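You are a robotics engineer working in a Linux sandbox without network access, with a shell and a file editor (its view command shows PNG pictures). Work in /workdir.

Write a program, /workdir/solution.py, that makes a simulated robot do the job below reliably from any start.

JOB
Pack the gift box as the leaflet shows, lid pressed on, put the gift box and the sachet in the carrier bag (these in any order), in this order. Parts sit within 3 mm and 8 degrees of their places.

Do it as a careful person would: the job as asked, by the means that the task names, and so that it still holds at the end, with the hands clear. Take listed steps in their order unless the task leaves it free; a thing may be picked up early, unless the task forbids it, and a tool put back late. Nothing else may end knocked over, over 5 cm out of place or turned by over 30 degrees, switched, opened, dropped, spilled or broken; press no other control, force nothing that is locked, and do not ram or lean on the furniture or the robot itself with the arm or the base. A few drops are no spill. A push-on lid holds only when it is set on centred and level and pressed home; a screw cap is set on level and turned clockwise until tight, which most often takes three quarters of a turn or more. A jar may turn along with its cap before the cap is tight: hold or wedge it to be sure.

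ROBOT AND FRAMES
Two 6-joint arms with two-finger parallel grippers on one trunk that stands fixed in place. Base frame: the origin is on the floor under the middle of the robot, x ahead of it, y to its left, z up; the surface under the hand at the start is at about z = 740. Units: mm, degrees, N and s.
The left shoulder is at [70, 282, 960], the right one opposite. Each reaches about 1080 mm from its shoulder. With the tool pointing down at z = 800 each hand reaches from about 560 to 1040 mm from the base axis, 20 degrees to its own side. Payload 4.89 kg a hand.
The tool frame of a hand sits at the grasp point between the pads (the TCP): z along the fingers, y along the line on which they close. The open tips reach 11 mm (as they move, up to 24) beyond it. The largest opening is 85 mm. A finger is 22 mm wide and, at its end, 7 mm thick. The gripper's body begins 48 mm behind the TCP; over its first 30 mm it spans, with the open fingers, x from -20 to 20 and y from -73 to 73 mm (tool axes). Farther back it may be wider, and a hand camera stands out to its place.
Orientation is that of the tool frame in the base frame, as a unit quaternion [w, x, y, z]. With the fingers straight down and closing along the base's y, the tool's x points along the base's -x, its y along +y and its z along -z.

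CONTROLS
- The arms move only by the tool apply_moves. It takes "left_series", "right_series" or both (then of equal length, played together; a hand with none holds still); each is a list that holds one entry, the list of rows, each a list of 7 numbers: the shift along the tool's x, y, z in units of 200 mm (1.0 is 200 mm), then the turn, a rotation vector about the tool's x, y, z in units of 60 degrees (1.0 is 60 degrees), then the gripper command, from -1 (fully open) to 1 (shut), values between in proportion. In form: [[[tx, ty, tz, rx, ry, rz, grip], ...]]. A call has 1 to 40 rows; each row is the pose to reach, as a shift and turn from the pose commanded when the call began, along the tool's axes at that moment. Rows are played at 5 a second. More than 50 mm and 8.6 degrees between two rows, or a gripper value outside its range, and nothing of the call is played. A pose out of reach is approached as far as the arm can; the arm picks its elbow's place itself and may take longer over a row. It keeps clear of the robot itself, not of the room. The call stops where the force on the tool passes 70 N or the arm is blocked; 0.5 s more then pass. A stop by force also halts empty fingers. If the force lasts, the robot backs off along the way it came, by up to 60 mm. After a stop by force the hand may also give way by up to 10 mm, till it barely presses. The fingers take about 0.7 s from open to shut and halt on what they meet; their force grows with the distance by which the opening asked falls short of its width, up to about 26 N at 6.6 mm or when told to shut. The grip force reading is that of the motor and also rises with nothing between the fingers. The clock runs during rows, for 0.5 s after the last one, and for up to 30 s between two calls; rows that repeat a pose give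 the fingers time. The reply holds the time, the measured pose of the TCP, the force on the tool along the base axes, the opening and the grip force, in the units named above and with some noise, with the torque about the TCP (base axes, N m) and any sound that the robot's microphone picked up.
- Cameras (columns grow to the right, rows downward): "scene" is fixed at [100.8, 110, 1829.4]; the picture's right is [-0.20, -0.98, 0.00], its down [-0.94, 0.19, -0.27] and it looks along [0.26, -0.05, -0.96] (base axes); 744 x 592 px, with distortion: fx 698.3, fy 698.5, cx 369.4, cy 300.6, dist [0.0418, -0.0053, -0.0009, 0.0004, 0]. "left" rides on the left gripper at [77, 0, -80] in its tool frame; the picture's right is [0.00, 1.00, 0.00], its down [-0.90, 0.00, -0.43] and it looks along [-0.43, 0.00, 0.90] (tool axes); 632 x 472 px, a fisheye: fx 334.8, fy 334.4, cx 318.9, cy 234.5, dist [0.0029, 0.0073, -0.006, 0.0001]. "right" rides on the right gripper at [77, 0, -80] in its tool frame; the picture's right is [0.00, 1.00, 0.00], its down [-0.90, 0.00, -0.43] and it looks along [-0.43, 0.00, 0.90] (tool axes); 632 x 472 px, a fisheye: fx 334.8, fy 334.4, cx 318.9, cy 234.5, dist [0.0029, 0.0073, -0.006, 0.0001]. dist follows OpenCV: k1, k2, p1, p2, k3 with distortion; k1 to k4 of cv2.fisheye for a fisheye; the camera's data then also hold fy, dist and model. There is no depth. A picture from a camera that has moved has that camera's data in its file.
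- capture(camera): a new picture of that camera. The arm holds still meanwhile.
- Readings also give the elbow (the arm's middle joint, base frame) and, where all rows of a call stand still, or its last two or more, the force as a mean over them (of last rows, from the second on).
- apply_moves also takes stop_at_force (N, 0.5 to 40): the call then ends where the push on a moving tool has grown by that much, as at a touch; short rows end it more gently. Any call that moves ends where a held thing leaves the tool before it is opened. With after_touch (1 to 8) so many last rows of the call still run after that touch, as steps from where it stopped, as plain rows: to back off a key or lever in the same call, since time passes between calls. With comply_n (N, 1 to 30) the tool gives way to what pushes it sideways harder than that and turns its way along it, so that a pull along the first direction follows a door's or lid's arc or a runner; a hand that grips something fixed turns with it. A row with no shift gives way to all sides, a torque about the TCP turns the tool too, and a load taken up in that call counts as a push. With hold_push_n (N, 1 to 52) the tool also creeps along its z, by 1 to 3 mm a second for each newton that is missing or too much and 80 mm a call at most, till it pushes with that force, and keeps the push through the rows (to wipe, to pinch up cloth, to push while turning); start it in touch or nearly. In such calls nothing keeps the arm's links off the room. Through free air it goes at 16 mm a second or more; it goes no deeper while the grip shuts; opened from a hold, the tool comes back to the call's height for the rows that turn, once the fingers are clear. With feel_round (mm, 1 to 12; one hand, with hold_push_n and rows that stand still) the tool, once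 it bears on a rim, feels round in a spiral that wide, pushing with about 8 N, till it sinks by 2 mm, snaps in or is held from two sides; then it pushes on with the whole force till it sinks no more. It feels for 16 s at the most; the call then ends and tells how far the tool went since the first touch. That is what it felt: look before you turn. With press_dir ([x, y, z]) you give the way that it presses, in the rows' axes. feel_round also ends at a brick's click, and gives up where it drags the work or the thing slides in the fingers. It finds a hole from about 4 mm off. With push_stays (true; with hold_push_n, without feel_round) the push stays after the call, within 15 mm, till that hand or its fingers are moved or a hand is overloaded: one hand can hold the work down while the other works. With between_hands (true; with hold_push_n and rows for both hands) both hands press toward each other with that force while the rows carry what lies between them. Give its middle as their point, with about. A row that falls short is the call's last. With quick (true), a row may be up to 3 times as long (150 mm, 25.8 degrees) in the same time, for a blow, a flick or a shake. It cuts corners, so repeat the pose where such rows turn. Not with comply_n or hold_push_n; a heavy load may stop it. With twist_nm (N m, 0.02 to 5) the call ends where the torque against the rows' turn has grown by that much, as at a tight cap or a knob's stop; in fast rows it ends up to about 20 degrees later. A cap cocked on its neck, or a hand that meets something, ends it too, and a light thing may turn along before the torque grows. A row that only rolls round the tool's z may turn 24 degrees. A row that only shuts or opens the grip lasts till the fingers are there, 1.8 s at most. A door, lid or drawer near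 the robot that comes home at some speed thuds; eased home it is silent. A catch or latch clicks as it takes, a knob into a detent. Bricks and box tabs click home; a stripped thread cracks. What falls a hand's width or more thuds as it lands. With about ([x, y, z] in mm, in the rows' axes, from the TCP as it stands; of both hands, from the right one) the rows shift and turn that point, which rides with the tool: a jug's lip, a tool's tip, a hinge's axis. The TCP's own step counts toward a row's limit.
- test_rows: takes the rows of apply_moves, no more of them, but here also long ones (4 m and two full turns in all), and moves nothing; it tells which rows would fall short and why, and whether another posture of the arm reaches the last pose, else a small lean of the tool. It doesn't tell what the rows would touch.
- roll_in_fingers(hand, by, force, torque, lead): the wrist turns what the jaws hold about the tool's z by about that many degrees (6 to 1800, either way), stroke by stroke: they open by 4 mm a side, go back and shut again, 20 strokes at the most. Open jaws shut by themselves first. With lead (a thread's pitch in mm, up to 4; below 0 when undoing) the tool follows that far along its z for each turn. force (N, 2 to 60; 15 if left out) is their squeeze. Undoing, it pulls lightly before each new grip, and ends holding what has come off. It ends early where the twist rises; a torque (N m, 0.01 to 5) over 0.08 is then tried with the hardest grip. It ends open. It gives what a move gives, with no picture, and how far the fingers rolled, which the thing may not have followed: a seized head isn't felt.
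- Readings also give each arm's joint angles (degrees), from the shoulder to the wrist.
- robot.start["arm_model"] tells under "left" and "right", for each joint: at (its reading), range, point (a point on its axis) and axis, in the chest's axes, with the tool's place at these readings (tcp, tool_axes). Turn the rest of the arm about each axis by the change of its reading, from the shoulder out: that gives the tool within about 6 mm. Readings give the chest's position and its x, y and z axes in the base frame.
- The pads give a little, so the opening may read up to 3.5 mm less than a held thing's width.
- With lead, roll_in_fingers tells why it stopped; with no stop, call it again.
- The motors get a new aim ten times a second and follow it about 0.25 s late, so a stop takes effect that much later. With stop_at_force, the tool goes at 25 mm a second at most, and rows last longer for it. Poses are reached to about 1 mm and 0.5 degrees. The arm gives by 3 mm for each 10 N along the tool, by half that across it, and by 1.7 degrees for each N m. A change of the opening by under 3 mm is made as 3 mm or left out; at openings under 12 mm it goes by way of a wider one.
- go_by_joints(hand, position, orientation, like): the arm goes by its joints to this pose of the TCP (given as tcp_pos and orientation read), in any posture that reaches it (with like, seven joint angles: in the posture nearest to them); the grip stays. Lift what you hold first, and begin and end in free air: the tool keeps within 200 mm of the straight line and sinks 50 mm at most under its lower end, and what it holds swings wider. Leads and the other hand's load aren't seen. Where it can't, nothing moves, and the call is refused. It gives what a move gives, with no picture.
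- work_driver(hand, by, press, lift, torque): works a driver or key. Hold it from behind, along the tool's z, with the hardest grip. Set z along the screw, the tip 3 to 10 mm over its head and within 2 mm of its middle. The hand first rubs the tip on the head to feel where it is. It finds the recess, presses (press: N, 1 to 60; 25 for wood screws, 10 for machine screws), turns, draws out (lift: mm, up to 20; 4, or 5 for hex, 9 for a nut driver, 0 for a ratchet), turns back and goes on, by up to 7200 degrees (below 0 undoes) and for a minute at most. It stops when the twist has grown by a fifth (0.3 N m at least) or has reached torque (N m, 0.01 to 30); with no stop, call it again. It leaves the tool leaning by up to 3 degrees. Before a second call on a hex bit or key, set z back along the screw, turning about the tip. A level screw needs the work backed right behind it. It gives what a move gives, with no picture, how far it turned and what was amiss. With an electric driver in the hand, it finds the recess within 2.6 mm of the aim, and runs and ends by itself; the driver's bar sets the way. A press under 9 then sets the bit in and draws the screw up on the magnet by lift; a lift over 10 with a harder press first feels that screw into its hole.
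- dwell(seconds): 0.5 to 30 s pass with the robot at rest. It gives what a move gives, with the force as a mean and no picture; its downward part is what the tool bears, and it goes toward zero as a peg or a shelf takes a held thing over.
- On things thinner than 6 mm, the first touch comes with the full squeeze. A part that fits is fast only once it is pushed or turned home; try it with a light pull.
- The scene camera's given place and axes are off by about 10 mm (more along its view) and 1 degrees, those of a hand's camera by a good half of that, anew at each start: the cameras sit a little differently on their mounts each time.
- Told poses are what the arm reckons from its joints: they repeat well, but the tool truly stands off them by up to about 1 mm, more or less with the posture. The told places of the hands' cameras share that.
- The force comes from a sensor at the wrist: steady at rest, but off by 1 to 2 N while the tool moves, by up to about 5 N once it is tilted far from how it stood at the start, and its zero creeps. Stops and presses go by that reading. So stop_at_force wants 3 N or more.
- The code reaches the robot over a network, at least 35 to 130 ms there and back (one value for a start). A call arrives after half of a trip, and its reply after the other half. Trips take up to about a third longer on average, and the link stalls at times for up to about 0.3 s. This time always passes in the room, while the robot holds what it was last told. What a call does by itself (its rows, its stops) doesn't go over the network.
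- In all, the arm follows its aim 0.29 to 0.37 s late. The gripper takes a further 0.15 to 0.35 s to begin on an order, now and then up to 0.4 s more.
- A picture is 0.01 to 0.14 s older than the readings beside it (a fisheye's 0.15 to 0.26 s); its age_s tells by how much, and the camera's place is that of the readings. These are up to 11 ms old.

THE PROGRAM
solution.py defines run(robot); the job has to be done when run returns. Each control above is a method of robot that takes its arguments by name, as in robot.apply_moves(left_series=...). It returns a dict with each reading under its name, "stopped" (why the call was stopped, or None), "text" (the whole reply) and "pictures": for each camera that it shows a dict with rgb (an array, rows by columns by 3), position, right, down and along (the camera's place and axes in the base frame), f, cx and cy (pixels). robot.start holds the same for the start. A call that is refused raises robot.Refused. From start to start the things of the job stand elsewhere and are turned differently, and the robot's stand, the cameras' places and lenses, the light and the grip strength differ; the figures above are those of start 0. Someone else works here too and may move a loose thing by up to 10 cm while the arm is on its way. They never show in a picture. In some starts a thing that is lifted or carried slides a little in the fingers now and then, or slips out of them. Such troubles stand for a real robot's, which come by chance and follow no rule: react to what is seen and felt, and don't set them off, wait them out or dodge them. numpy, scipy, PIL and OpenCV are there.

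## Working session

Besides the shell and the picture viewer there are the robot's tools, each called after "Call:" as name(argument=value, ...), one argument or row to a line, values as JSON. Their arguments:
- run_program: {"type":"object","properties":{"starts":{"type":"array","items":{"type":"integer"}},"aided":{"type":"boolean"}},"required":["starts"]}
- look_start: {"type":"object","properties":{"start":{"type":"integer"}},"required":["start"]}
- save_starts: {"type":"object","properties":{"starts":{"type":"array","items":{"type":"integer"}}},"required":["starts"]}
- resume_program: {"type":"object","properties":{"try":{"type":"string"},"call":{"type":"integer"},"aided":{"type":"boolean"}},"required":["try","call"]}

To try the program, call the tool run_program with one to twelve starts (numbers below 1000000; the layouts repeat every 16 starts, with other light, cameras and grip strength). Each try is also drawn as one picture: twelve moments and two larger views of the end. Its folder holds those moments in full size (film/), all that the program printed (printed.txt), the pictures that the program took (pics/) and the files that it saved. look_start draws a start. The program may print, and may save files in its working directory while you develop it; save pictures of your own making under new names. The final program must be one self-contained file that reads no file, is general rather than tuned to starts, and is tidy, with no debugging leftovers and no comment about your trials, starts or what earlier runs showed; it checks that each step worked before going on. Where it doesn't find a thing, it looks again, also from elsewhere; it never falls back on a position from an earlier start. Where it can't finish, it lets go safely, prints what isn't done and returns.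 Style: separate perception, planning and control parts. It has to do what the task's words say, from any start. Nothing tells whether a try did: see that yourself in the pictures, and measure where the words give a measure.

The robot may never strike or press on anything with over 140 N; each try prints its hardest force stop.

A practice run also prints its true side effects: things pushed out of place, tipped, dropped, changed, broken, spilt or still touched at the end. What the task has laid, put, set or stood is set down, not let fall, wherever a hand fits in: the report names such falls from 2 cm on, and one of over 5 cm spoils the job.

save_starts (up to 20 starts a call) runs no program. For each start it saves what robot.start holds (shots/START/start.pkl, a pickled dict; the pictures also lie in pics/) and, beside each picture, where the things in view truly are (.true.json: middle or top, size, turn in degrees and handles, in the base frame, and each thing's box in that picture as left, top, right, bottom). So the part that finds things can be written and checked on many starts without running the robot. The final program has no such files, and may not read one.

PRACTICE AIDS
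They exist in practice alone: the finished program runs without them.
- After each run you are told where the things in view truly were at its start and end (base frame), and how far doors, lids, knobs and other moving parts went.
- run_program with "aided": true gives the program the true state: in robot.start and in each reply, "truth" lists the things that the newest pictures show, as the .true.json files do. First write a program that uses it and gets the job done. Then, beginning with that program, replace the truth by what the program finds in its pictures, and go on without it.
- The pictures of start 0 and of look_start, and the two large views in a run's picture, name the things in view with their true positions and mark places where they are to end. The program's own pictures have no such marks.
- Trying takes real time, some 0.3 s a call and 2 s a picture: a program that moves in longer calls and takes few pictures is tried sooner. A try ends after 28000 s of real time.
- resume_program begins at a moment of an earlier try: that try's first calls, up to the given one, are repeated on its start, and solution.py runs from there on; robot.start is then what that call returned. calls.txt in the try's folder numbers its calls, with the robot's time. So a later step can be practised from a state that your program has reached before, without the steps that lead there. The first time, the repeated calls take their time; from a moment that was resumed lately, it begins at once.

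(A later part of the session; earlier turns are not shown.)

```bash
cd /workdir; cat dev/p3_search.py; cat dev/t_lost.py
```

```text
# ---- Searching for a shape by its colours --------------------------------------------

TABLE_TOP = 740.0
MAT_GREY = 150.0


def ramp(values, zero, one):
    return np.clip((values - zero) / (one - zero), 0, 1)


def tints(rgb):
    """Redness, yellowness, rosiness (which warm or cool light leaves alone) and brightness."""
    r, g, b = np.moveaxis(np.log(rgb / MAT_GREY + 0.02), -1, 0)
    return r - g, g - b, r - g - 0.7 * (g - b), np.maximum(np.maximum(r, g), b)


def colour_shares(rgb, gain):
    """How well a camera's colours match each of COLOURS, from 0 to 1."""
    red, yellow, rose, light = tints(rgb * gain)
    glare = ramp(rgb[..., 1], 205, 230)
    plain = ramp(np.abs(yellow), 0.3, 0.18) * ramp(rose, 0.2, 0.13) * ramp(rose, -0.08, -0.03)
    reddish = ramp(yellow, -0.01, 0.05) * ramp(yellow, 0.75, 0.5)
    golden = np.maximum(ramp(yellow, 0.12, 0.3) * ramp(rose, 0.08, -0.02), ramp(yellow, 0.4, 0.65))
    shares = {
        "gold": np.maximum(golden * ramp(red, -0.1, -0.02) * ramp(light, -1.3, -0.9), glare / 2),
        "pink": ramp(rose, 0.12, 0.2) * ramp(yellow, 0.07, 0.0) * ramp(light, -0.6, -0.3),
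        "green": ramp(red, -0.06, -0.14) * ramp(yellow, 0.06, 0.16),
        "brown": ramp(rose, 0.14, 0.26) * reddish * ramp(light - 2 * rose, -0.25, -0.45) * ramp(light, -1.3, -0.9),
        "copper": ramp(rose, 0.08, 0.14) * reddish,
        "white": plain * np.maximum(ramp(rose, 0.015, 0.045) * ramp(light, -0.15, 0.15), glare),
        "dark": np.maximum(ramp(light, -0.25, -0.45) * ramp(rose, 0.04, 0.09) * ramp(yellow, 0.18, 0.08),
                           ramp(light, -0.7, -1.0) * ramp(yellow, 0.55, 0.35)),
        "mat": plain * ramp(rose, 0.05, 0.02) * ramp(light, -0.9, -0.6) * (1 - glare),
    }
    return np.stack([shares[name] for name in COLOURS], -1)


def balance_colours(camera, views, area):
    """Sets the camera's gain so that the mat, the least rosy of the plain surfaces, is grey."""
    grid = np.stack(np.meshgrid(*(np.arange(low, high, 6) for low, high in area), [TABLE_TOP]), -1).reshape(-1, 3)
    rgb = np.vstack([sample(view.raw, view.pixels(grid)[None])[0][view.shows(grid)] for view in views])
    camera.gain = MAT_GREY / np.median(rgb[rgb.min(axis=1) > 0.6 * rgb.max(axis=1)], axis=0)
    for _ in range(2):
        _, yellow, rose, light = tints(rgb * camera.gain)
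        plain = (np.abs(yellow) < 0.15) & (np.abs(rose) < 0.12) & (light > -0.55) & (rgb.max(axis=1) < 235)
        camera.gain = MAT_GREY / np.median(rgb[plain & (rose <= np.percentile(rose[plain], 40))], axis=0)


class Evidence:
    """The colours that some views agree on, level by level over an area of the table."""

    def __init__(self, views, area, step, blocks):
        self.step, self.levels = step, {}
        self.grid = np.stack(np.meshgrid(*(np.arange(low, high, step) for low, high in area), indexing="ij"), -1)
        self.pictures = []
        for view in views:
            height, width = view.raw.shape[:2]
            coarse = np.stack(np.meshgrid(np.arange(0, width, 4), np.arange(0, height, 4)), -1) + 2.0
            depth = np.where(view.framed(coarse), view.free_way(view.rays(coarse), blocks), 0)
            shares = colour_shares(view.raw, view.camera.gain).astype(np.float32)
            self.pictures.append((view, shares, depth))

    def level(self, number):
        """For each colour, a map from -1/2 (not there) over 0 (not seen) to 1/2 (there)."""
        if number not in self.levels:
            points = np.dstack([self.grid, np.full(self.grid.shape[:2], number * self.step)])
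            total, count = 0.0, 0.3
            for view, shares, depth in self.pictures:
                uv = view.pixels(points)
                u, v = np.moveaxis(np.clip(np.rint(uv), 0, np.array(shares.shape[1::-1]) - 1).astype(int), -1, 0)
                seen = view.framed(uv) & (np.linalg.norm(points - view.T[:3, 3], axis=-1) < depth[v // 4, u // 4] + 3)
                total, count = total + (shares[v, u] - 0.5) * seen[..., None], count + seen[..., None]
            self.levels[number] = np.moveaxis(total / count, -1, 0).astype(np.float32, order="C")
        return self.levels[number]

    def match(self, points, weights, colour):
        """The mean evidence of a colour at points that are given from each place of the grid."""
        score = np.zeros(self.grid.shape[:2], np.float32)
        rows, columns = score.shape
        for (i, j, k), weight in zip(np.rint(points / self.step).astype(int), weights / weights.sum()):
            if abs(i) < rows and abs(j) < columns:
                source = self.level(k)[colour, max(i, 0):rows + min(i, 0), max(j, 0):columns + min(j, 0)]
                score[max(-i, 0):rows + min(-i, 0), max(-j, 0):columns + min(-j, 0)] += np.float32(weight) * source
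        return score

    def score(self, shape, T):
        """A map of how well a shape fits: all its colours are there, and one of them ends around it."""
        points, colours = carry(T, shape.paints[:, :3]), shape.paints[:, 6].astype(int)
        weights = 0.15 + shape.paints[:, 3:6] @ T[2, :3]
        corners, halo = carry(T, shape.corners), []
        for a, b, side in sides_of(corners[ConvexHull(corners[:, :2]).vertices] * (1, 1, 0)):
            halo += list(np.linspace(a, b, 2 * int(np.linalg.norm(b - a) / 9) + 3)[1::2] + 7 * side)
        halo = np.array(halo[::len(halo) // 24 + 1]) + np.percentile(points[weights > 0, 2], 70) * Z
        groups = [(weights > 0) & (colours == colour) for colour in set(colours[weights > 0])]
        inside = [self.match(points[group], weights[group], colours[group][0]) for group in groups]
        around = [self.match(halo, np.ones(len(halo)), colours[group][0]) for group in groups]
        return 0.35 * (np.min(inside, axis=0) + np.mean(inside, axis=0)) - 0.3 * np.min(around, axis=0)


def propose(evidence, shape, floor, rests, yaws, blocks):
    """Likely poses, with their scores, of a shape that rests at the given height: a few places, each with a few turns."""
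    yaw_step = min(15.0, np.degrees(3 * evidence.step / shape.size.max()))
    for up, period in rests:
        turns = np.arange(0, max(period, 1), yaw_step) if yaws is None else np.array(yaws)
        poses = [shape.resting(up, yaw, (0, 0, floor)) for yaw in turns]
        scores = np.array([evidence.score(shape, T) for T in poses])
        middles = np.dstack([evidence.grid, np.full(evidence.grid.shape[:2], poses[0][2, 3])])
        for part in blocks:
            scores *= part.distance(middles) > -7
        best = scores.max(axis=0)
        peaks = np.argwhere((best == ndimage.maximum_filter(best, 11)) & (best > 0.03))
        for peak in sorted(peaks, key=lambda peak: -best[tuple(peak)])[:6]:
            near = np.abs(evidence.grid - evidence.grid[tuple(peak)]).max(axis=-1) < 5.5 * evidence.step
            around, left = scores[:, near], np.ones(len(turns), bool)
            while left.any() and around[left].max() > 0.7 * around.max():
                k, place = np.unravel_index((around * left[:, None]).argmax(), around.shape)
                left &= np.abs(wrap(turns - turns[k], max(period, 1))) > 25
                yield around[k, place], shift(*evidence.grid[near][place]) @ poses[k]


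def colour_match(views, shape, T, blocks=()):
    """How well the pictures show the shape's colours where they should be, from 0 to 1; a half if they cannot tell."""
    points, normals = carry(T, shape.paints[:, :3]), shape.paints[:, 3:6] @ T[:3, :3].T
    colours = shape.paints[:, 6].astype(int)
    blocks = [*blocks, *(blind.moved(T) for blind in shape.blinds)]
    hits, counts = np.zeros((2, len(COLOURS)))
    for view in views:
        seen = view.shows(points, blocks) & ((unit(view.T[:3, 3] - points) * normals).sum(1) > 0.25)
        shares = colour_shares(sample(view.raw, view.pixels(points)[None])[0], view.camera.gain)
        np.add.at(hits, colours[seen], shares[seen, colours[seen]])
        np.add.at(counts, colours[seen], 1)
    shares = hits[counts > 2] / (counts[counts > 2] + 0.5)
    return float(np.exp(np.log(shares + 0.02).mean())) if len(shares) else 0.5


def merit(fit, views, shape, blocks=()):
    """How much speaks for a fit, by its edges and its colours."""
    return fit.support * colour_match(views, shape, fit.T, blocks)


def convincing(fit, views, shape, blocks, support):
    return fit.support > support and colour_match(views, shape, fit.T, blocks) > 0.35


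def search(views, shape, area, floors, blocks=(), rests=None, yaws=None):
    """The best fit of a shape that rests in the area at one of some heights, or None if it is not in the pictures."""
    def possible(fit):
        free = all(part.distance(fit.T[:3, 3]) > -12 for part in blocks)
        return free and shape.lowest(fit.T) > TABLE_TOP - 12 and fit.count > 25 * np.sqrt(len(views))

    def ranked(fits):
        return sorted(filter(possible, fits), key=lambda fit: -merit(fit, views, shape, blocks))

    step = float(np.clip(shape.size.max() / 45, 3, 6))
    slack = [2 * step + views[0].camera.margin] * 3 + [np.clip(500 / shape.size.max(), 1, 12)] * 2 + [15]
    reaches = np.geomspace(0.6 * step ** 2 + views[0].camera.margin / 2, 2.5, 4)
    fits, evidence = [], Evidence(views, area, step, blocks)
    proposals = [found for floor in floors for found in propose(evidence, shape, floor, rests or shape.rests, yaws, blocks)]
    LOG("proposals", len(proposals))
    for _, T in sorted(proposals, key=lambda proposal: -proposal[0])[:60]:
        showing = [view for view in views if view.shows(carry(T, shape.corners), blocks).any()]
        if showing:
            fits.append(fit_shape(showing, shape, T, slack, reaches, blocks))
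    fits = ranked(fit_shape(views, shape, fit.T, slack, (4, 3, 2, 1.5, 1.5), blocks) for fit in ranked(fits)[:3])
    if fits and 0.15 < fits[0].support < 0.8:
        fits = ranked([*fits, fit_around(views, shape, fits[0].T, blocks)])
    return next((fit for fit in fits if convincing(fit, views, shape, blocks, shape.sure)), None)


def fit_held(view, shape, in_tool):
    """The pose of a held thing near its pose in the tool; it can only slide and pivot between the pads."""
    guess, axes = view.tool @ in_tool, view.tool[:3, :3]
    fit = fit_shape([view], shape, guess, [3, 0.5, 1.5, 1, 5, 1], axes=axes)
    if fit.support > 0.65:
        return fit
    down, step = unit(-axes[2] * (1, 0, 1)), float(np.clip(500 / shape.size.max(), 3, 14))
    slides = [fall * down + aside * np.cross(Y, down) for fall in range(-6, 28, 6) for aside in (-7, 0, 7)]
    starts = [view.tool @ pose(slide + 15 * Z) @ turn(Y, step * k) @ shift(z=-15) @ in_tool for slide in slides for k in range(-3, 4)]
    fits = [fit_shape([view], shape, T, [4, 0.5, 4, 1, step, 1], (10, 6, 4, 2.5, 1.5), axes=axes) for T in starts]
    return max([fit] + [other for other in fits if other.beats(fit)], key=lambda fit: merit(fit, [view], shape))


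def print_upward(views, T):
    """The pose of the tag, turned so that the half which bears the print is its upper one."""
    face = np.stack(np.meshgrid(np.arange(-14, 14.1, 1.0), 0.0, np.arange(-17, 17.1, 1.0), indexing="ij"), -1)[:, 0]
    points, lead = carry(T, face), 0.0
    for view in views:
        if abs(unit(view.T[:3, 3] - T[:3, 3]) @ T[:3, 1]) > 0.4 and view.shows(points).all():
            blue = np.log(sample(view.raw, view.pixels(points))[..., 2] + 5)
            ink = np.abs(blue - cv2.GaussianBlur(blue, (0, 0), 2.5))
            lead += (ink * np.sign(face[..., 2])).mean()
    LOG("print lead %.3f" % lead, "upright %.2f" % T[2, 2])
    return T @ turn(Y, 180) if lead < 0 and abs(T[2, 2]) < 0.9 else T


def rim_downward(views, T):
    """The pose of the lid, turned so that the side which shows a rim is its lower one."""
    def rim_seen(guess):
        found = [find_edges(view, SHAPES["lid's rim"], guess, 2.5) for view in views]
        return sum(agreeing(edges, edges.offset, 0.5) - 0.35 * len(edges.index) for edges in found)

    LOG("rim %.0f %.0f" % (rim_seen(T), rim_seen(T @ turn(X, 180))), "upright %.2f" % T[2, 2])
    return max((T, T @ turn(X, 180)), key=rim_seen)


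def inside_of_bag(view, T):
    """The colours that a view from above shows in the bag."""
    level = np.stack(np.meshgrid(np.arange(-108, 109, 4.0), np.arange(-52, 53, 4.0), -25.0), -1)[:, :, 0]
    return np.log(cv2.GaussianBlur(sample(view.raw, view.pixels(carry(T, level))), (0, 0), 1.0) + 10)


def differs(colours, before):
    change = np.abs(colours - before - np.median(colours - before, axis=(0, 1))).max(axis=-1)
    LOG("bag change %.3f" % (change > 0.25).mean())
    return (change > 0.25).mean() > 0.05
exec(open('/workdir/dev/t_dump.py').read())
import re
def cases(pat):
    for d in sorted(glob.glob('/workdir/runs/'+pat)):
        if not os.path.exists(d+'/log.txt'): continue
        L=open(d+'/log.txt').read().split('\n')
        for i,l in enumerate(L):
            m=re.search(r'TROUBLE (.*) (w\d+\.pkl)',l)
            if not m or not ('slipped' in l or 'not in the hand' in l): continue
            j=next((k for k in range(i+2,len(L)) if L[k].startswith('=====') or 'refit' in L[k] or 'proposals' in L[k] or 'SEAT' in L[k]),len(L))
            N=[int(x.split()[0][1:]) for x in L[i:j] if ' capture ' in x]
            if len(N)>=5: yield d,m.group(2),N
def run_case(d,f,N):
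    w,pl,dd=load_world(d+'/'+f)
    if not dd['load']: return None
    name=dd['load'][0]; w.last_seen[name]=dd['T']@dd['load'][1]
    V=run_views(d,N); tr=truths(V)
    if name not in tr and not (name=='box' and 'lid' in tr): return None
    job=Job.__new__(Job); job.world=w; job.bagged={}; job.skills=type('S',(),{'load':None})
    if name=='sachet' and 'box' not in w.poses: job.bagged['box']=None
    t0=time.time(); job.review(V); t=tr.get(name) or tr['lid']
    err=np.linalg.norm((w.poses[name][:3,3]-t['centre'])[:2 if name=='box' else 3]) if name in w.poses else -1 if name not in w.packed else -2
    return name,t['centre'],t.get('tilt'),round(float(err),1),round(time.time()-t0)
if __name__=='__main__':
    part,parts=int(sys.argv[2]),int(sys.argv[3]); only=sys.argv[4].split(',') if len(sys.argv)>4 else None
    for k,(d,f,N) in enumerate(cases(sys.argv[1])):
        if k%parts!=part: continue
        if only and (pickle.load(open(d+'/'+f,'rb'))['load'] or [0])[0] not in only: continue
        r=run_case(d,f,N)
        if r: print('ok  ' if 0<=r[3]<4 else 'SEAT' if r[3]==-2 else 'MISS' if r[3]<0 else 'BAD ',d[-12:],f,len(N),*r,flush=True)
```

```bash
cd /workdir; cat dev/p7_job.py
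```

```text
# ======================================================================================
# The job
# ======================================================================================

LOOSE_THINGS = ["box", "insert", "lid", "sachet", "clay mask", "night cream", "soap", "face cream", "tag"]
# How far a part sinks from the first rim that it could meet, and how far short of its place it may be felt to stop.
SINKING = collections.defaultdict(lambda: (24.0, 8.0), insert=(14.0, 2.5), lid=(34.0, 4.5))
# Where a part is aimed at, try after try, along and across the box.
AIMS = collections.defaultdict(
    lambda: [(0, 0), (0, 0), (-1.1, 0), (1.1, 0)],
    tag=[(0, 0), (-1.1, 0), (1.1, 0), (0, 0), (0, 1.6), (0, -1.6), (0, 3.2), (0, -3.2), (2.4, 0), (-2.4, 0), (0, 4.8), (0, -4.8)])
BAG_FLOOR, BAG_END, ABOVE_BAG = -62.0, 116.5, 190.0
IN_BAG = {"box": shift(-19, 0, BAG_FLOOR + 25.5), "sachet": shift(96, 0, BAG_FLOOR + 47.5) @ turn(Z, 90)}
MOST_TROUBLES = 12


class Job:
    """The steps of the job in their order; each is checked, and tried again after trouble."""

    def __init__(self, robot):
        self.world = World()
        self.skills = Skills(robot, self.world)
        self.planner = self.skills.planner
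        self.calibrated, self.doubted, self.bagged = set(), set(), {}
        self.surveyed = self.pressed = False
        self.bag_inside = None
        self.failures = collections.Counter()

    def steps_left(self):
        steps = {} if self.surveyed else {"find the things": self.survey}
        steps |= {f"pack the {name}": functools.partial(self.pack, name) for name in PLACES if name not in self.world.packed}
        steps |= {} if self.pressed else {"press the lid on": self.press_lid}
        return steps | {f"put the {name} into the bag": functools.partial(self.bag, name)
                        for name in IN_BAG if name not in self.bagged}

    def run(self):
        troubles, unsure = collections.Counter(), False
        self.skills.leave_start()
        while self.steps_left():
            title, step = next(iter(self.steps_left().items()))
            if troubles[title] >= MOST_TROUBLES:
                break
            try:
                LOG("=====", title, troubles[title], "recover" * unsure)
                if unsure:
                    self.recover(troubles[title])
                else:
                    step()
                unsure = False
            except Trouble as trouble:
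                print(f"Trying to {title}: {trouble}.")
                LOG("TROUBLE", trouble, DUMP(self))
                troubles[title] += 1
                unsure = True
        self.withdraw()
        print("Not done: " + ", ".join(self.steps_left()) if self.steps_left() else "The job is done.")

    def withdraw(self):
        """Puts down what is still held and takes the hands clear."""
        skills = self.skills
        with contextlib.suppress(Trouble):
            skills.back_off()
            if skills.load:
                self.put_aside()
        with contextlib.suppress(Trouble):
            if skills.load:
                skills.hand.feel(at_height(skills.hand.T, TABLE_TOP), 3.5, 5)
                skills.let_go()
        with contextlib.suppress(Trouble):
            skills.park()

    # ---- Finding the things

    def survey(self):
        world, skills = self.world, self.skills
        if "left" not in self.calibrated:
            skills.use("left")
            views = []
            for y in (330, 190, 50, -90):
                skills.travel(tool_down((360, y, 1000), -90, 15))
                views.append(skills.look())
            balance_colours(skills.hand.camera, views, [(250, 600), (-100, 350)])
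            world.find_mat(views)
            for name in ("box", "insert"):
                if not world.find(name, views, world.areas()):
                    raise Trouble(f"the {name} is not in view")
            self.calibrate("left", views)
            world.refit_mat(views)
            self.find_leaflet()
            self.look_over_table(0)
        self.calibrate("right")
        self.find_bag()
        self.surveyed = True
        if self.missing():
            self.look_over_table(25)

    def calibrate(self, side, views=()):
        """Learns where a hand's camera truly sits, from five sides of the box and the insert."""
        world, skills, sign = self.world, self.skills, SIDES[side]
        if side in self.calibrated:
            return
        skills.use(side)
        names = ["insert", "box"]
        middle = np.mean([world.where(name)[:3, 3] for name in names], axis=0)
        sights = [(-50, 0, 80, 10, 240), (0, 60, 0, 15, 210), (0, -60, 0, -20, 260), (30, 0, -85, -10, 190),
                  (-70, 0, -85, 15, 290)]
        around = skills.look_from([(middle + (x, y, 0), yaw * sign, pitch, far) for x, y, yaw, pitch, far in sights])
        camera = skills.hand.camera
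        if len(around) < 4:
            raise Trouble("there is no room to look at the box from all sides")
        balance_colours(camera, around, [(c - 150, c + 150) for c in world.beside_mat(0, 0)[:2]])
        level = [SHAPES[name].resting(Z, heading(world.poses[name][:3, 0]), (*world.poses[name][:2, 3], MAT_TOP))
                 for name in names]
        poses = calibrate(camera, around, [(SHAPES[name], T) for name, T in zip(names, level)], views)
        LOG("calibrated", side, pose_error(camera.correction, np.eye(4)), np.zeros(1), camera.gain, poses and [ERR(n, T) for n, T in zip(names, poses)])
        if not poses:
            raise Trouble("the pictures of the box and the insert do not agree")
        world.poses.update(zip(names, poses))
        camera.margin = 2.0
        self.calibrated.add(side)

    def find_leaflet(self):
        """The leaflet is in the hands' way and tells where the wall is; unseen, it is taken to be near."""
        world, skills = self.world, self.skills
        views = []
        for y in (-100, 60):
            with contextlib.suppress(NoWay):
                skills.travel(pose(world.beside_mat(30, y, 1000)) @ turn(Y, -35) @ tool_down((0, 0, 0), -90, 10))
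                views.append(skills.look())
        if views:
            starts = [world.leaflet_at(x, y) for x in range(190, 320, 40) for y in range(-320, 90, 40)]
            world.fit_fixture("leaflet", views, starts)

    def find_bag(self):
        """Measures the bag; returns how it looks inside."""
        world, skills = self.world, self.skills
        skills.use("right")
        guess = world.poses.get("bag", world.last_seen.get("bag", pose(world.beside_mat(15, -430))))
        target = np.array([*guess[:2, 3], TABLE_TOP + 80])
        views = skills.look_from([(target, 90, 25, 330), (target + (0, 60, 0), 90, 30, 300), (target + (0, 40, 0), -90, -5, 330)])
        if not ("bag" in world.poses and world.refit("bag", views)) and not world.find("bag", views, world.areas(target)[1:2]):
            raise Trouble("the bag is not in view")
        if world.poses["bag"][1, 0] < 0:
            world.poses["bag"] = world.poses["bag"] @ turn(Z, 180)
        if world.side_wall is None:
            world.side_wall = world.poses["bag"][1, 3] - 262
        return inside_of_bag(views[-1], world.poses["bag"])

    def missing(self):
        held = [self.skills.load.name] if self.skills.load else []
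        return [name for name in LOOSE_THINGS if name not in (*self.world.poses, *self.world.packed, *self.bagged, *held)]

    def look_close(self, swing):
        """Views from three sides of the places where missing things were last."""
        places = [self.world.likely_place(name) for name in self.missing()]
        sights = [(np.array([*place[:2], MAT_TOP]), yaw + swing, pitch, 230) for place in places if place is not None
                  for yaw, pitch in ((-80, 10), (0, -10), (80, 10))]
        return self.skills.look_from(sights[:6])

    def look_over_table(self, swing):
        """Checks each thing's place and searches for those that are gone, with both hands if need be."""
        world, skills = self.world, self.skills
        sights = [(world.beside_mat(x, y, MAT_TOP), yaw + swing, pitch, 310) for x, y, yaw, pitch in
                  [(0, -130, -90, 15), (0, 40, -90, 10), (20, 230, -90, 10), (40, 220, 0, -5), (0, -60, 0, 0), (40, 150, 80, 5)]]
        views = []
        for side in sorted(self.calibrated, key=lambda side: side != skills.hand.side):
            skills.use(side)
            views += skills.look_from(sights)
            if self.surveyed:
                views += self.look_close(swing)
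            self.review(views)
            if not self.missing():
                break

    def review(self, views):
        """Brings what is known into line with new views."""
        world = self.world
        part = next((name for name in PLACES if name not in world.packed), None)
        if part in self.missing() and "box" in world.poses and world.seated(part, views):
            return
        for name in LOOSE_THINGS:
            if name in world.poses and world.in_view(name, views) and not world.refit(name, views):
                world.forget(name)
            world.tell_way_up(name, views)
        for name in self.missing():
            world.find(name, views, world.areas(world.likely_place(name)))
        for name in self.missing():
            world.find_again(name, views)

    def recover(self, count):
        """After trouble: frees the hand and finds out anew where things are."""
        world, skills = self.world, self.skills
        skills.back_off()
        swing = 25 * ((count - 1) % 3) * (-1) ** count
        if skills.load and self.missing():
            views = self.look_close(swing)
            if all([world.find(name, views, world.areas(world.likely_place(name))[:2]) for name in self.missing()]):
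                return
        if skills.load:
            self.put_aside()
        if self.pressed:
            self.check_fall_into_bag()
        if "left" in self.calibrated and self.steps_left():
            self.look_over_table(swing)

    def check_fall_into_bag(self):
        """A thing that slipped over the bag is in it if the bag now looks different inside."""
        world = self.world
        for name in self.missing():
            if name in world.last_seen and world.over_bag(world.last_seen[name][:3, 3]):
                if differs(self.find_bag(), self.bag_inside):
                    self.bagged[name] = inverse(world.poses["bag"]) @ world.last_seen[name]

    # ---- Carrying

    def held(self):
        skills = self.skills
        return {(skills.hand.side, skills.load.grasp): Hold(skills.hand.T @ skills.load.T, 0.0)}

    def bring(self, name, goal):
        """Takes a thing and, if need be, sets it down on the way; returns the carry that ends at the goal."""
        world, skills = self.world, self.skills
        for _ in range(6):
            ends = goal()
            start = self.held() if skills.load else self.planner.resting_holds(name, world.where(name), toward=ends)
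            transfer = self.choose(name, start, ends)
            if not transfer:
                self.make_room(name, goal)
                continue
            self.take(name, transfer)
            if transfer.final:
                return transfer
            skills.set_down(transfer.end)
        raise Trouble(f"there is no way to bring the {name} to its place")

    def take(self, name, transfer):
        if not self.skills.load:
            self.failures[name, transfer.side, transfer.grasp] += 1
            self.skills.pick(name, transfer)
            self.failures[name, transfer.side, transfer.grasp] -= 1

    def choose(self, name, start, goal):
        """The best first carry from some holds to others, straight there if it can be."""
        return (self.in_reach(name, links(start, goal, final=True))
                or self.in_reach(name, self.planner.relays(name, start, goal)))

    def in_reach(self, name, transfers):
        """The best of some carries that the robot itself finds in reach, or None."""
        skills = self.skills

        def dislike(transfer):
            return (transfer.cost + 0.3 * (transfer.side != skills.hand.side)
                    + 1.2 * self.failures[name, transfer.side, transfer.grasp])

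        LOG(name, "transfers", len(transfers), [(t.side, round(float(t.cost), 1), t.final) for t in sorted(transfers, key=dislike)[:4]])
        for transfer in sorted(transfers, key=dislike)[:40]:
            for hold in transfer.holds[bool(skills.load):]:
                if not any(hold.out_of_reach for hold in transfer.holds):
                    skills.use(transfer.side)
                    hold.out_of_reach = not skills.reaches(hold.T @ transfer.grasp.T)
            if not any(hold.out_of_reach for hold in transfer.holds):
                return transfer
        return None

    def make_room(self, name, goal):
        """Moves the thing that crowds the named one most, or the box, to a free place; failing that, uses rougher means."""
        world, planner, skills = self.world, self.planner, self.skills
        if skills.load:
            return self.put_aside()
        perched = world.shapes[name].lowest(world.poses[name]) > MAT_TOP + 15
        stuck = perched or not planner.resting_holds(name, world.poses[name])
        rough = stuck and name in (*POTS, "soap") and self.in_reach(name, planner.rough_transfers(name))
        clearings = {} if rough or perched else planner.clearings(name, goal)
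        for other in sorted(clearings, key=lambda other: cheapest(clearings[other])):
            transfer = self.in_reach(other, clearings[other])
            if transfer:
                self.take(other, transfer)
                return skills.set_down(transfer.end)
        if rough:
            self.take(name, rough)
            skills.set_down(rough.end)
            world.forget(name)
        elif stuck or name in PLACES:
            skills.drag(name if stuck else "box")
        raise Trouble(f"there was no room to take the {name}")

    def put_aside(self):
        name, start = self.skills.load.name, self.held()
        transfer = self.in_reach(name, [transfer for stage in self.planner.stages(name, start) for transfer in links(start, stage)])
        if not transfer:
            raise Trouble(f"there is no free place for the {name}")
        self.skills.set_down(transfer.end)

    # ---- Packing

    def pack(self, name):
        world, skills = self.world, self.skills
        transfer = self.bring(name, lambda: self.planner.seat_holds(name))
        skills.readings["snapped"] = False
        self.lower_into_box(name, inverse(world.poses["box"]) @ transfer.end)
        skills.let_go(30 if name == "lid" else 55)
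        skills.hand.fingers(70)
        if not world.seated(name, [skills.look()], felt=True):
            raise Trouble(f"the {name} is not seen in its place")

    def lower_into_box(self, name, place):
        """Aims the load by sight and lowers it by feel; where it meets a rim, feels for the way in."""
        world, skills, hand = self.world, self.skills, self.skills.hand
        sinking, tolerance = SINKING[name]

        def aim(x, y, z):
            return world.poses["box"] @ shift(x, y, z) @ place @ inverse(skills.load.T)

        def off_place():
            return (hand.T @ skills.load.T - world.poses["box"] @ place)[:3, 3]

        toward_robot = -np.sign(world.poses["box"][0, 1])
        looks = [(75 * toward_robot, 36), (40 * toward_robot, 14)] if name == "lid" else [(0, 55), (0, 6)]
        for x, y in AIMS[name]:
            views = []
            for aside, above in [] if name == "tag" and (x or y) else looks:
                (hand.glide if views else skills.travel)(aim(0, aside, sinking + above))
                views.append(skills.look())
                if not (skills.measure_load(views[-1]) or skills.load.grasp.blind or name in self.doubted):
                    self.doubted.add(name)
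                    raise Trouble(f"the {name} is not made out in the hand")
                skills.measure("box", views)
            for _ in range(2):
                hand.glide(aim(x, y, sinking + (8 if name == "lid" else 3)), 15)
            hand.feel(aim(x, y, -4), 4.5)
            LOG(name, "PECK", x, y, "short %.1f" % off_place()[2])
            if off_place()[2] > tolerance and name != "tag":
                hand.feel_round()
                LOG(name, "PECK felt round", off_place())
            skills.check_load()
            if off_place()[2] < tolerance:
                world.poses["box"] = shift(*off_place()[:2] * (name != "tag")) @ world.poses["box"]
                return
            hand.glide(shift(z=sinking + 6 - off_place()[2]) @ hand.T, 10)
        raise Trouble(f"the {name} does not go into its place")

    def press_lid(self):
        world, skills = self.world, self.skills
        box = world.where("box")
        if apart(skills.hand.T, box)[0] > 150:
            skills.use("left" if box[1, 3] > 0 else "right")
            skills.measure("box", skills.look_from([(box[:3, 3], yaw, 10, 220) for yaw in (-60, 30)]) + [skills.look()])
        height = skills.press_down(carry(world.poses["box"], 25.5 * Z), (8, 12, 17, 23))
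        LOG("snapped", skills.readings["snapped"], "height %.1f" % height)
        if height > 3 or not skills.readings["snapped"] and height > 1:
            world.unpack_lid(height)
            raise Trouble("the lid does not go home")
        self.pressed = True

    # ---- Bagging

    def bag(self, name):
        world, skills = self.world, self.skills
        if not skills.load:
            self.bag_inside = self.find_bag()
        transfer = self.bring(name, lambda: self.planner.bag_holds(name, IN_BAG[name], ABOVE_BAG))
        place = inverse(world.poses["bag"]) @ transfer.end
        self.lower_into_bag(name, place)
        self.bagged[name] = inverse(world.poses["bag"]) @ skills.hand.T @ skills.load.T
        skills.let_go(32)
        skills.leave_bag()

    def lower_into_bag(self, name, place):
        """Checks that the bag is still there and lowers the load by feel; the sachet goes where the box leaves room."""
        world, skills, hand = self.world, self.skills, self.skills.hand

        def aim(x, z):
            return shift(z=z) @ world.poses["bag"] @ shift(x - place[0, 3]) @ place @ inverse(skills.load.T)

        skills.travel_to_any([shift(-90, 240 - 20 * k) @ aim(0, 110 + 30 * k) for k in range(5)] + [shift(-110) @ aim(0, 265)], 12)
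        view = skills.look()
        skills.measure_load(view)
        if world.gone("bag", view):
            skills.lose("bag")
        spots = [(place[0, 3], SLIDE)]
        if name == "sachet":
            box = float(np.clip(self.bagged["box"][0, 3], -21, 21))
            gap = float(np.clip((box - np.copysign(95 + BAG_END, box)) / 2, -97, 97))
            spots = [(gap, SLIDE + 8), (0.8 * gap, SLIDE + SHAPES["shut box"].size[2])]
        for x, tolerance in spots:
            skills.travel(aim(x, ABOVE_BAG))
            skills.measure_load(skills.look())
            hand.glide(aim(x, ABOVE_BAG))
            short = hand.feel(aim(x, -6), 3.5, 4) - 6
            LOG(name, "BAG short %.1f" % short)
            skills.check_load()
            if short < tolerance:
                return
            hand.glide(aim(x, ABOVE_BAG), 10)
        raise Trouble(f"the {name} met something on its way into the bag")


def run(robot):
    Job(robot).run()
```

```bash
cd /workdir; cat dev/p2_view.py
```

```text
# ======================================================================================
# Perception
# ======================================================================================

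@dataclass
class Camera:
    """What is learnt about a hand's camera: where it truly sits, and its colour cast."""
    correction: np.ndarray = field(default_factory=lambda: np.eye(4))
    gain: np.ndarray = field(default_factory=lambda: np.ones(3))
    margin: float = 8.0


class View:
    """One picture of a hand's fisheye camera, with the hand and what it holds."""

    def __init__(self, picture, camera, tcp, opening):
        self.camera = camera
        self.raw = cv2.GaussianBlur(np.asarray(picture["rgb"], np.float32), (0, 0), 0.7)
        axes = np.column_stack([picture["right"], picture["down"], picture["along"]])
        # Placed from the TCP as read, so that what the hand sees and where it goes share one frame.
        self.tool = pose(tcp, Rotation.from_matrix(axes).as_matrix() @ CAMERA_MOUNT[:3, :3].T)
        self.told = self.tool @ CAMERA_MOUNT
        self.focal = np.array([picture["f"], picture.get("fy", picture["f"])])
        self.centre = np.array([picture["cx"], picture["cy"]])
        self.lens = np.array(picture["dist"][:4])
        self.hand = [part.moved(self.tool) for part in finger_blocks(opening)[:10] + PALM[:1]]
        self.load = []

    @property
    def T(self):
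        return self.told @ self.camera.correction

    def _bend(self, t2):
        k = self.lens
        return 1 + t2 * (k[0] + t2 * (k[1] + t2 * (k[2] + t2 * k[3])))

    def pixels(self, points):
        T = self.T
        q = (points - T[:3, 3]) @ T[:3, :3]
        r = np.hypot(q[..., 0], q[..., 1]) + 1e-9
        t = np.arctan2(r, q[..., 2])
        return q[..., :2] * (t * self._bend(np.minimum(t, 1.3) ** 2) / r)[..., None] * self.focal + self.centre

    def rays(self, pixels):
        m = (np.asarray(pixels, float) - self.centre) / self.focal
        d = np.linalg.norm(m, axis=-1) + 1e-9
        t = d
        for _ in range(4):
            t = d / self._bend(t * t)
        return np.concatenate([m * (np.sin(t) / d)[..., None], np.cos(t)[..., None]], -1) @ self.T[:3, :3].T

    def slopes(self, points):
        """Pixels of points and their change for each mm along the base axes (n x 2 x 3)."""
        uv = self.pixels(points[:, None] + np.vstack([np.zeros(3), 0.01 * np.eye(3)]))
        return uv[:, 0], (uv[:, 1:] - uv[:, :1]).transpose(0, 2, 1) / 0.01

    def framed(self, uv, border=3):
        height, width = self.raw.shape[:2]
        inside = ((uv > border) & (uv < (width - 1 - border, height - 1 - border))).all(axis=-1)
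        return inside & (np.linalg.norm((uv - self.centre) / self.focal, axis=-1) < 1.04)

    def shows(self, points, blocks=()):
        """Which points are in the picture and hidden neither by the hand nor by the blocks."""
        return self.framed(self.pixels(points)) & (self.free_way(points - self.T[:3, 3], blocks) >= 1)

    def free_way(self, ways, blocks):
        """After how many of its lengths each way from the camera meets the hand or a block."""
        eye = self.T[:3, 3]
        return np.min([part.entry(eye, ways, self.camera.margin) for part in self.hand + self.load]
                      + [part.entry(eye, ways, 1.0) for part in blocks], axis=0)


def sample(image, uv):
    """Bilinear look-up at pixel places given as rows x columns x 2."""
    uv = uv.astype(np.float32)
    return cv2.remap(image, uv[..., 0], uv[..., 1], cv2.INTER_LINEAR, borderMode=cv2.BORDER_REPLICATE)


# ---- Fitting a shape's edges to pictures ---------------------------------------------

@dataclass
class Edges:
    """Model points in view, and how far along their normals the picture's edges lie from them."""
    index: np.ndarray
    points: np.ndarray
    gradient: np.ndarray
    offset: np.ndarray
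    weight: np.ndarray
    expected: np.ndarray


def find_edges(view, shape, T, reach, blocks=()):
    at, direction, face1, face2, out, key = np.split(shape.edges[:, :18], 6, axis=1)
    to_eye = unit(carry(inverse(T), view.T[:3, 3]) - at)
    facing1, facing2 = (to_eye * face1).sum(1), (to_eye * face2).sum(1)
    outline = (facing1 > 0) != (facing2 > 0)
    marked = (shape.edges[:, 18] == MARK) & (facing1 > 0.2)
    crease = (shape.edges[:, 18] == CORNER) & (np.minimum(facing1, facing2) > 0.15)
    index = np.flatnonzero(outline | marked | crease)
    index = index[view.shows(carry(T, at[index]), [*blocks, *(blind.moved(T) for blind in shape.blinds)])]
    if not len(index):
        return Edges(index, np.zeros((0, 3)), np.zeros((0, 3)), *np.zeros((3, 0)))
    points = carry(T, at[index])
    uv, slopes = view.slopes(points)
    along = unit(np.einsum("nij,nj->ni", slopes, direction[index] @ T[:3, :3].T))
    normal = along[:, ::-1] * (1, -1)
    outward = np.einsum("nij,nj->ni", slopes, out[index] @ T[:3, :3].T)
    normal *= np.where((normal * outward).sum(1) < 0, -1, 1)[:, None]

    steps = np.arange(-np.ceil(reach) - 3, np.ceil(reach) + 3.5)
    line = uv[:, None] + steps[:, None] * normal[:, None]
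    profile = sum(sample(view.raw, line + side * along[:, None]) for side in (-1.2, 0, 1.2)) / 3 * view.camera.gain
    strength = np.linalg.norm(profile[:, 2:] - profile[:, :-2], axis=2)
    key = key[index] * ~crease[index, None]
    fall = np.einsum("nsc,nc->ns", profile[:, :-4] - profile[:, 4:], key)
    gate = np.where(key.any(axis=1)[:, None], np.clip(fall / 8, 0, 1), 1)
    before, here, after = strength[:, :-2], strength[:, 1:-1], strength[:, 2:]
    quality = np.where((here >= before) & (here > after), gate * here / (here + 12), 0)
    best = np.argmax(quality * np.exp(-0.5 * (steps[2:-2] / reach) ** 2), axis=1)
    rows = np.arange(len(index))
    a, b, c = before[rows, best], here[rows, best], after[rows, best]
    offset = steps[2:-2][best] + np.clip(0.5 * (a - c) / (a - 2 * b + c - 1e-6), -0.5, 0.5)
    expected = np.where(crease[index], 0.3, 1.0)
    weight = expected * np.clip((quality[rows, best] - 0.2) / 0.35, 0, 1)
    return Edges(index, points, np.einsum("ni,nij->nj", normal, slopes), offset, weight, expected)


def pose_slopes(edges, about):
    """How the edges' offsets change with a shift and a turn about a point, in base axes."""
    return np.hstack([edges.gradient, np.radians(np.cross(edges.points - about, edges.gradient))])


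def robust_weights(edges, left_over, reach):
    return edges.weight / (1 + (left_over / max(0.5, 0.3 * reach)) ** 2) ** 2 / EDGE_NOISE ** 2


def nudged(T, step):
    return pose(T[:3, 3] + step[:3], twist(step)[:3, :3] @ T[:3, :3])


def pose_error(T, guess):
    return np.concatenate([T[:3, 3] - guess[:3, 3], rotation_vector(T[:3, :3] @ guess[:3, :3].T)])


EDGE_NOISE = 1.5


@dataclass
class Fit:
    """A pose, the share of the edges in view that the pictures bear out, and how many points are in view."""
    T: np.ndarray
    support: float
    count: int

    def beats(self, other):
        """Whether it is clearly the better fit, and not just because less of it is in view."""
        return self.support > other.support + 0.15 and self.support * self.count > other.support * other.count


def fit_shape(views, shape, guess, slack, reaches=(6, 4, 2.5, 1.5), blocks=(), axes=np.eye(3), start=None):
    """The pose near the guess that lays the shape's edges on those of the pictures.

    slack gives the guess's uncertainty: shifts along and turns about the given axes.
    """
    frame = np.kron(np.eye(2), axes)
    prior = frame @ np.diag(1 / np.square(slack)) @ frame.T
    T = (guess if start is None else start).copy()
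    for reach in reaches:
        found = [find_edges(view, shape, T, reach, blocks) for view in views]
        edges = Edges(*(np.concatenate([getattr(e, name) for e in found]) for name in Edges.__annotations__))
        slopes, error, step = pose_slopes(edges, T[:3, 3]), pose_error(T, guess), np.zeros(6)
        for width in (2 * reach, reach, reach):
            weighted = slopes.T * robust_weights(edges, edges.offset - slopes @ step, width)
            normal = weighted @ slopes + prior
            step = np.linalg.solve(normal, weighted @ edges.offset - prior @ error)
        T = nudged(T, step)
    hits = sum(agreeing(e, e.offset - pose_slopes(e, T[:3, 3]) @ step, 0.5 * (len(views) > 1)) for e in found)
    return Fit(T, hits / (edges.expected.sum() + 3), len(edges.index))


def best_of(fits):
    return max(fits, key=lambda fit: fit.support, default=None)


def fit_around(views, shape, T, blocks):
    """The best fit some way off a pose; a long thing looks much the same when shifted along itself or turned round."""
    long = shape.size[0] > 100
    flips = (0, 180) if long and len(shape.symmetries) == 1 else (0,)
    shifts = itertools.product(range(-60, 61, 10) if long else (0,), (0, -20, 20) if shape.size[1] > 100 else (0,))
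    starts = [T @ turn(Z, flip) @ shift(x, y) for (x, y), flip in itertools.product(shifts, flips)]
    return best_of(fit_shape(views, shape, start, [8, 8, 0.5, 0.5, 0.5, 10], (20, 12, 6, 3, 1.5), blocks) for start in starts)


def agreeing(edges, left_over, play=0.0):
    """How many edges of one view lie where they should, when the view may be off by some play."""
    if play:
        weighted = edges.gradient.T * robust_weights(edges, left_over, 5)
        normal = weighted @ edges.gradient + np.eye(3) / play ** 2
        left_over = left_over - edges.gradient @ np.linalg.solve(normal, weighted @ left_over)
    return float((edges.weight * np.exp(-0.5 * (left_over / 0.9) ** 2)).sum())


def adjust(camera, views, things):
    """Refines a camera's place together with the poses of some level things, given as (shape, pose).

    Returns the things' poses and the support of the view that fits worst.
    """
    poses = [T for _, T in things]
    size = 6 + 6 * len(things)
    prior = np.diag(1 / np.square([5, 5, 12, 0.6, 0.6, 0.6] + [30, 30, 0.3, 0.1, 0.1, 10] * len(things)))
    for reach in (14, 10, 7, 5, 3, 2, 1.5, 1.5):
        rows = []
        for view, (k, (shape, _)) in itertools.product(views, enumerate(things)):
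            edges = find_edges(view, shape, poses[k], reach)
            slopes = np.zeros((len(edges.index), size))
            slopes[:, :6] = -pose_slopes(edges, view.T[:3, 3]) @ np.kron(np.eye(2), view.T[:3, :3])
            slopes[:, 6 + 6 * k:12 + 6 * k] = pose_slopes(edges, poses[k][:3, 3])
            rows.append((edges, slopes))
        error = np.concatenate([pose_error(camera.correction, np.eye(4))]
                               + [pose_error(T, guess) for T, (_, guess) in zip(poses, things)])
        step = np.zeros(size)
        for width in (2 * reach, reach, reach):
            normal, right = prior.copy(), -prior @ error
            for edges, slopes in rows:
                weighted = slopes.T * robust_weights(edges, edges.offset - slopes @ step, width)
                normal, right = normal + weighted @ slopes, right + weighted @ edges.offset
            step = np.linalg.solve(normal, right)
        camera.correction = camera.correction @ twist(step[:6])
        poses = [nudged(T, step[6 + 6 * k:12 + 6 * k]) for k, T in enumerate(poses)]
    hits = [(agreeing(edges, edges.offset - slopes @ step, 0.5), edges.expected.sum()) for edges, slopes in rows]
    hits = np.reshape(hits, (len(views), -1, 2)).sum(axis=1)
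    return poses, min((hit / expected for hit, expected in hits if expected > 100), default=0.0)


def calibrate(camera, views, things, found_in):
    """Finds where a camera truly sits on its hand; returns the things' refined poses, or None.

    Things that were found in some of this camera's views share its error.
    """
    def drifted(T, offset):
        error = np.mean([view.told[:3, :3] @ offset for view in found_in], axis=0)
        ray = np.mean([T[:3, 3] - view.told[:3, 3] for view in found_in], axis=0)
        return shift(*(error - ray * error[2] / ray[2])) @ T

    starts = itertools.product((0, -6, 6, -12, 12), (0, -6, 6, -12, 12), (0, -12, 12, -24, 24))
    results = []
    for offset in sorted(starts, key=lambda offset: np.linalg.norm(np.divide(offset, (1, 1, 2.2))))[:70]:
        camera.correction = shift(*offset)
        guesses = [(shape, drifted(T, offset) if found_in else T) for shape, T in things]
        results.append((*adjust(camera, [*found_in, *views], guesses), camera.correction))
        if results[-1][1] > 0.72:
            break
    poses, support, camera.correction = max(results, key=lambda result: result[1])
    LOG("calibration starts", len(results), "support %.2f" % support)
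    for _ in range(5):
        before = camera.correction
        poses, support = adjust(camera, [*found_in, *views], [(shape, T) for (shape, _), T in zip(things, poses)])
        LOG("  again", pose_error(camera.correction, before), "support %.2f" % support)
        if apart(camera.correction, before)[0] < 0.3:
            break
    if support > 0.55:
        return poses
    camera.correction = np.eye(4)
    return None
```

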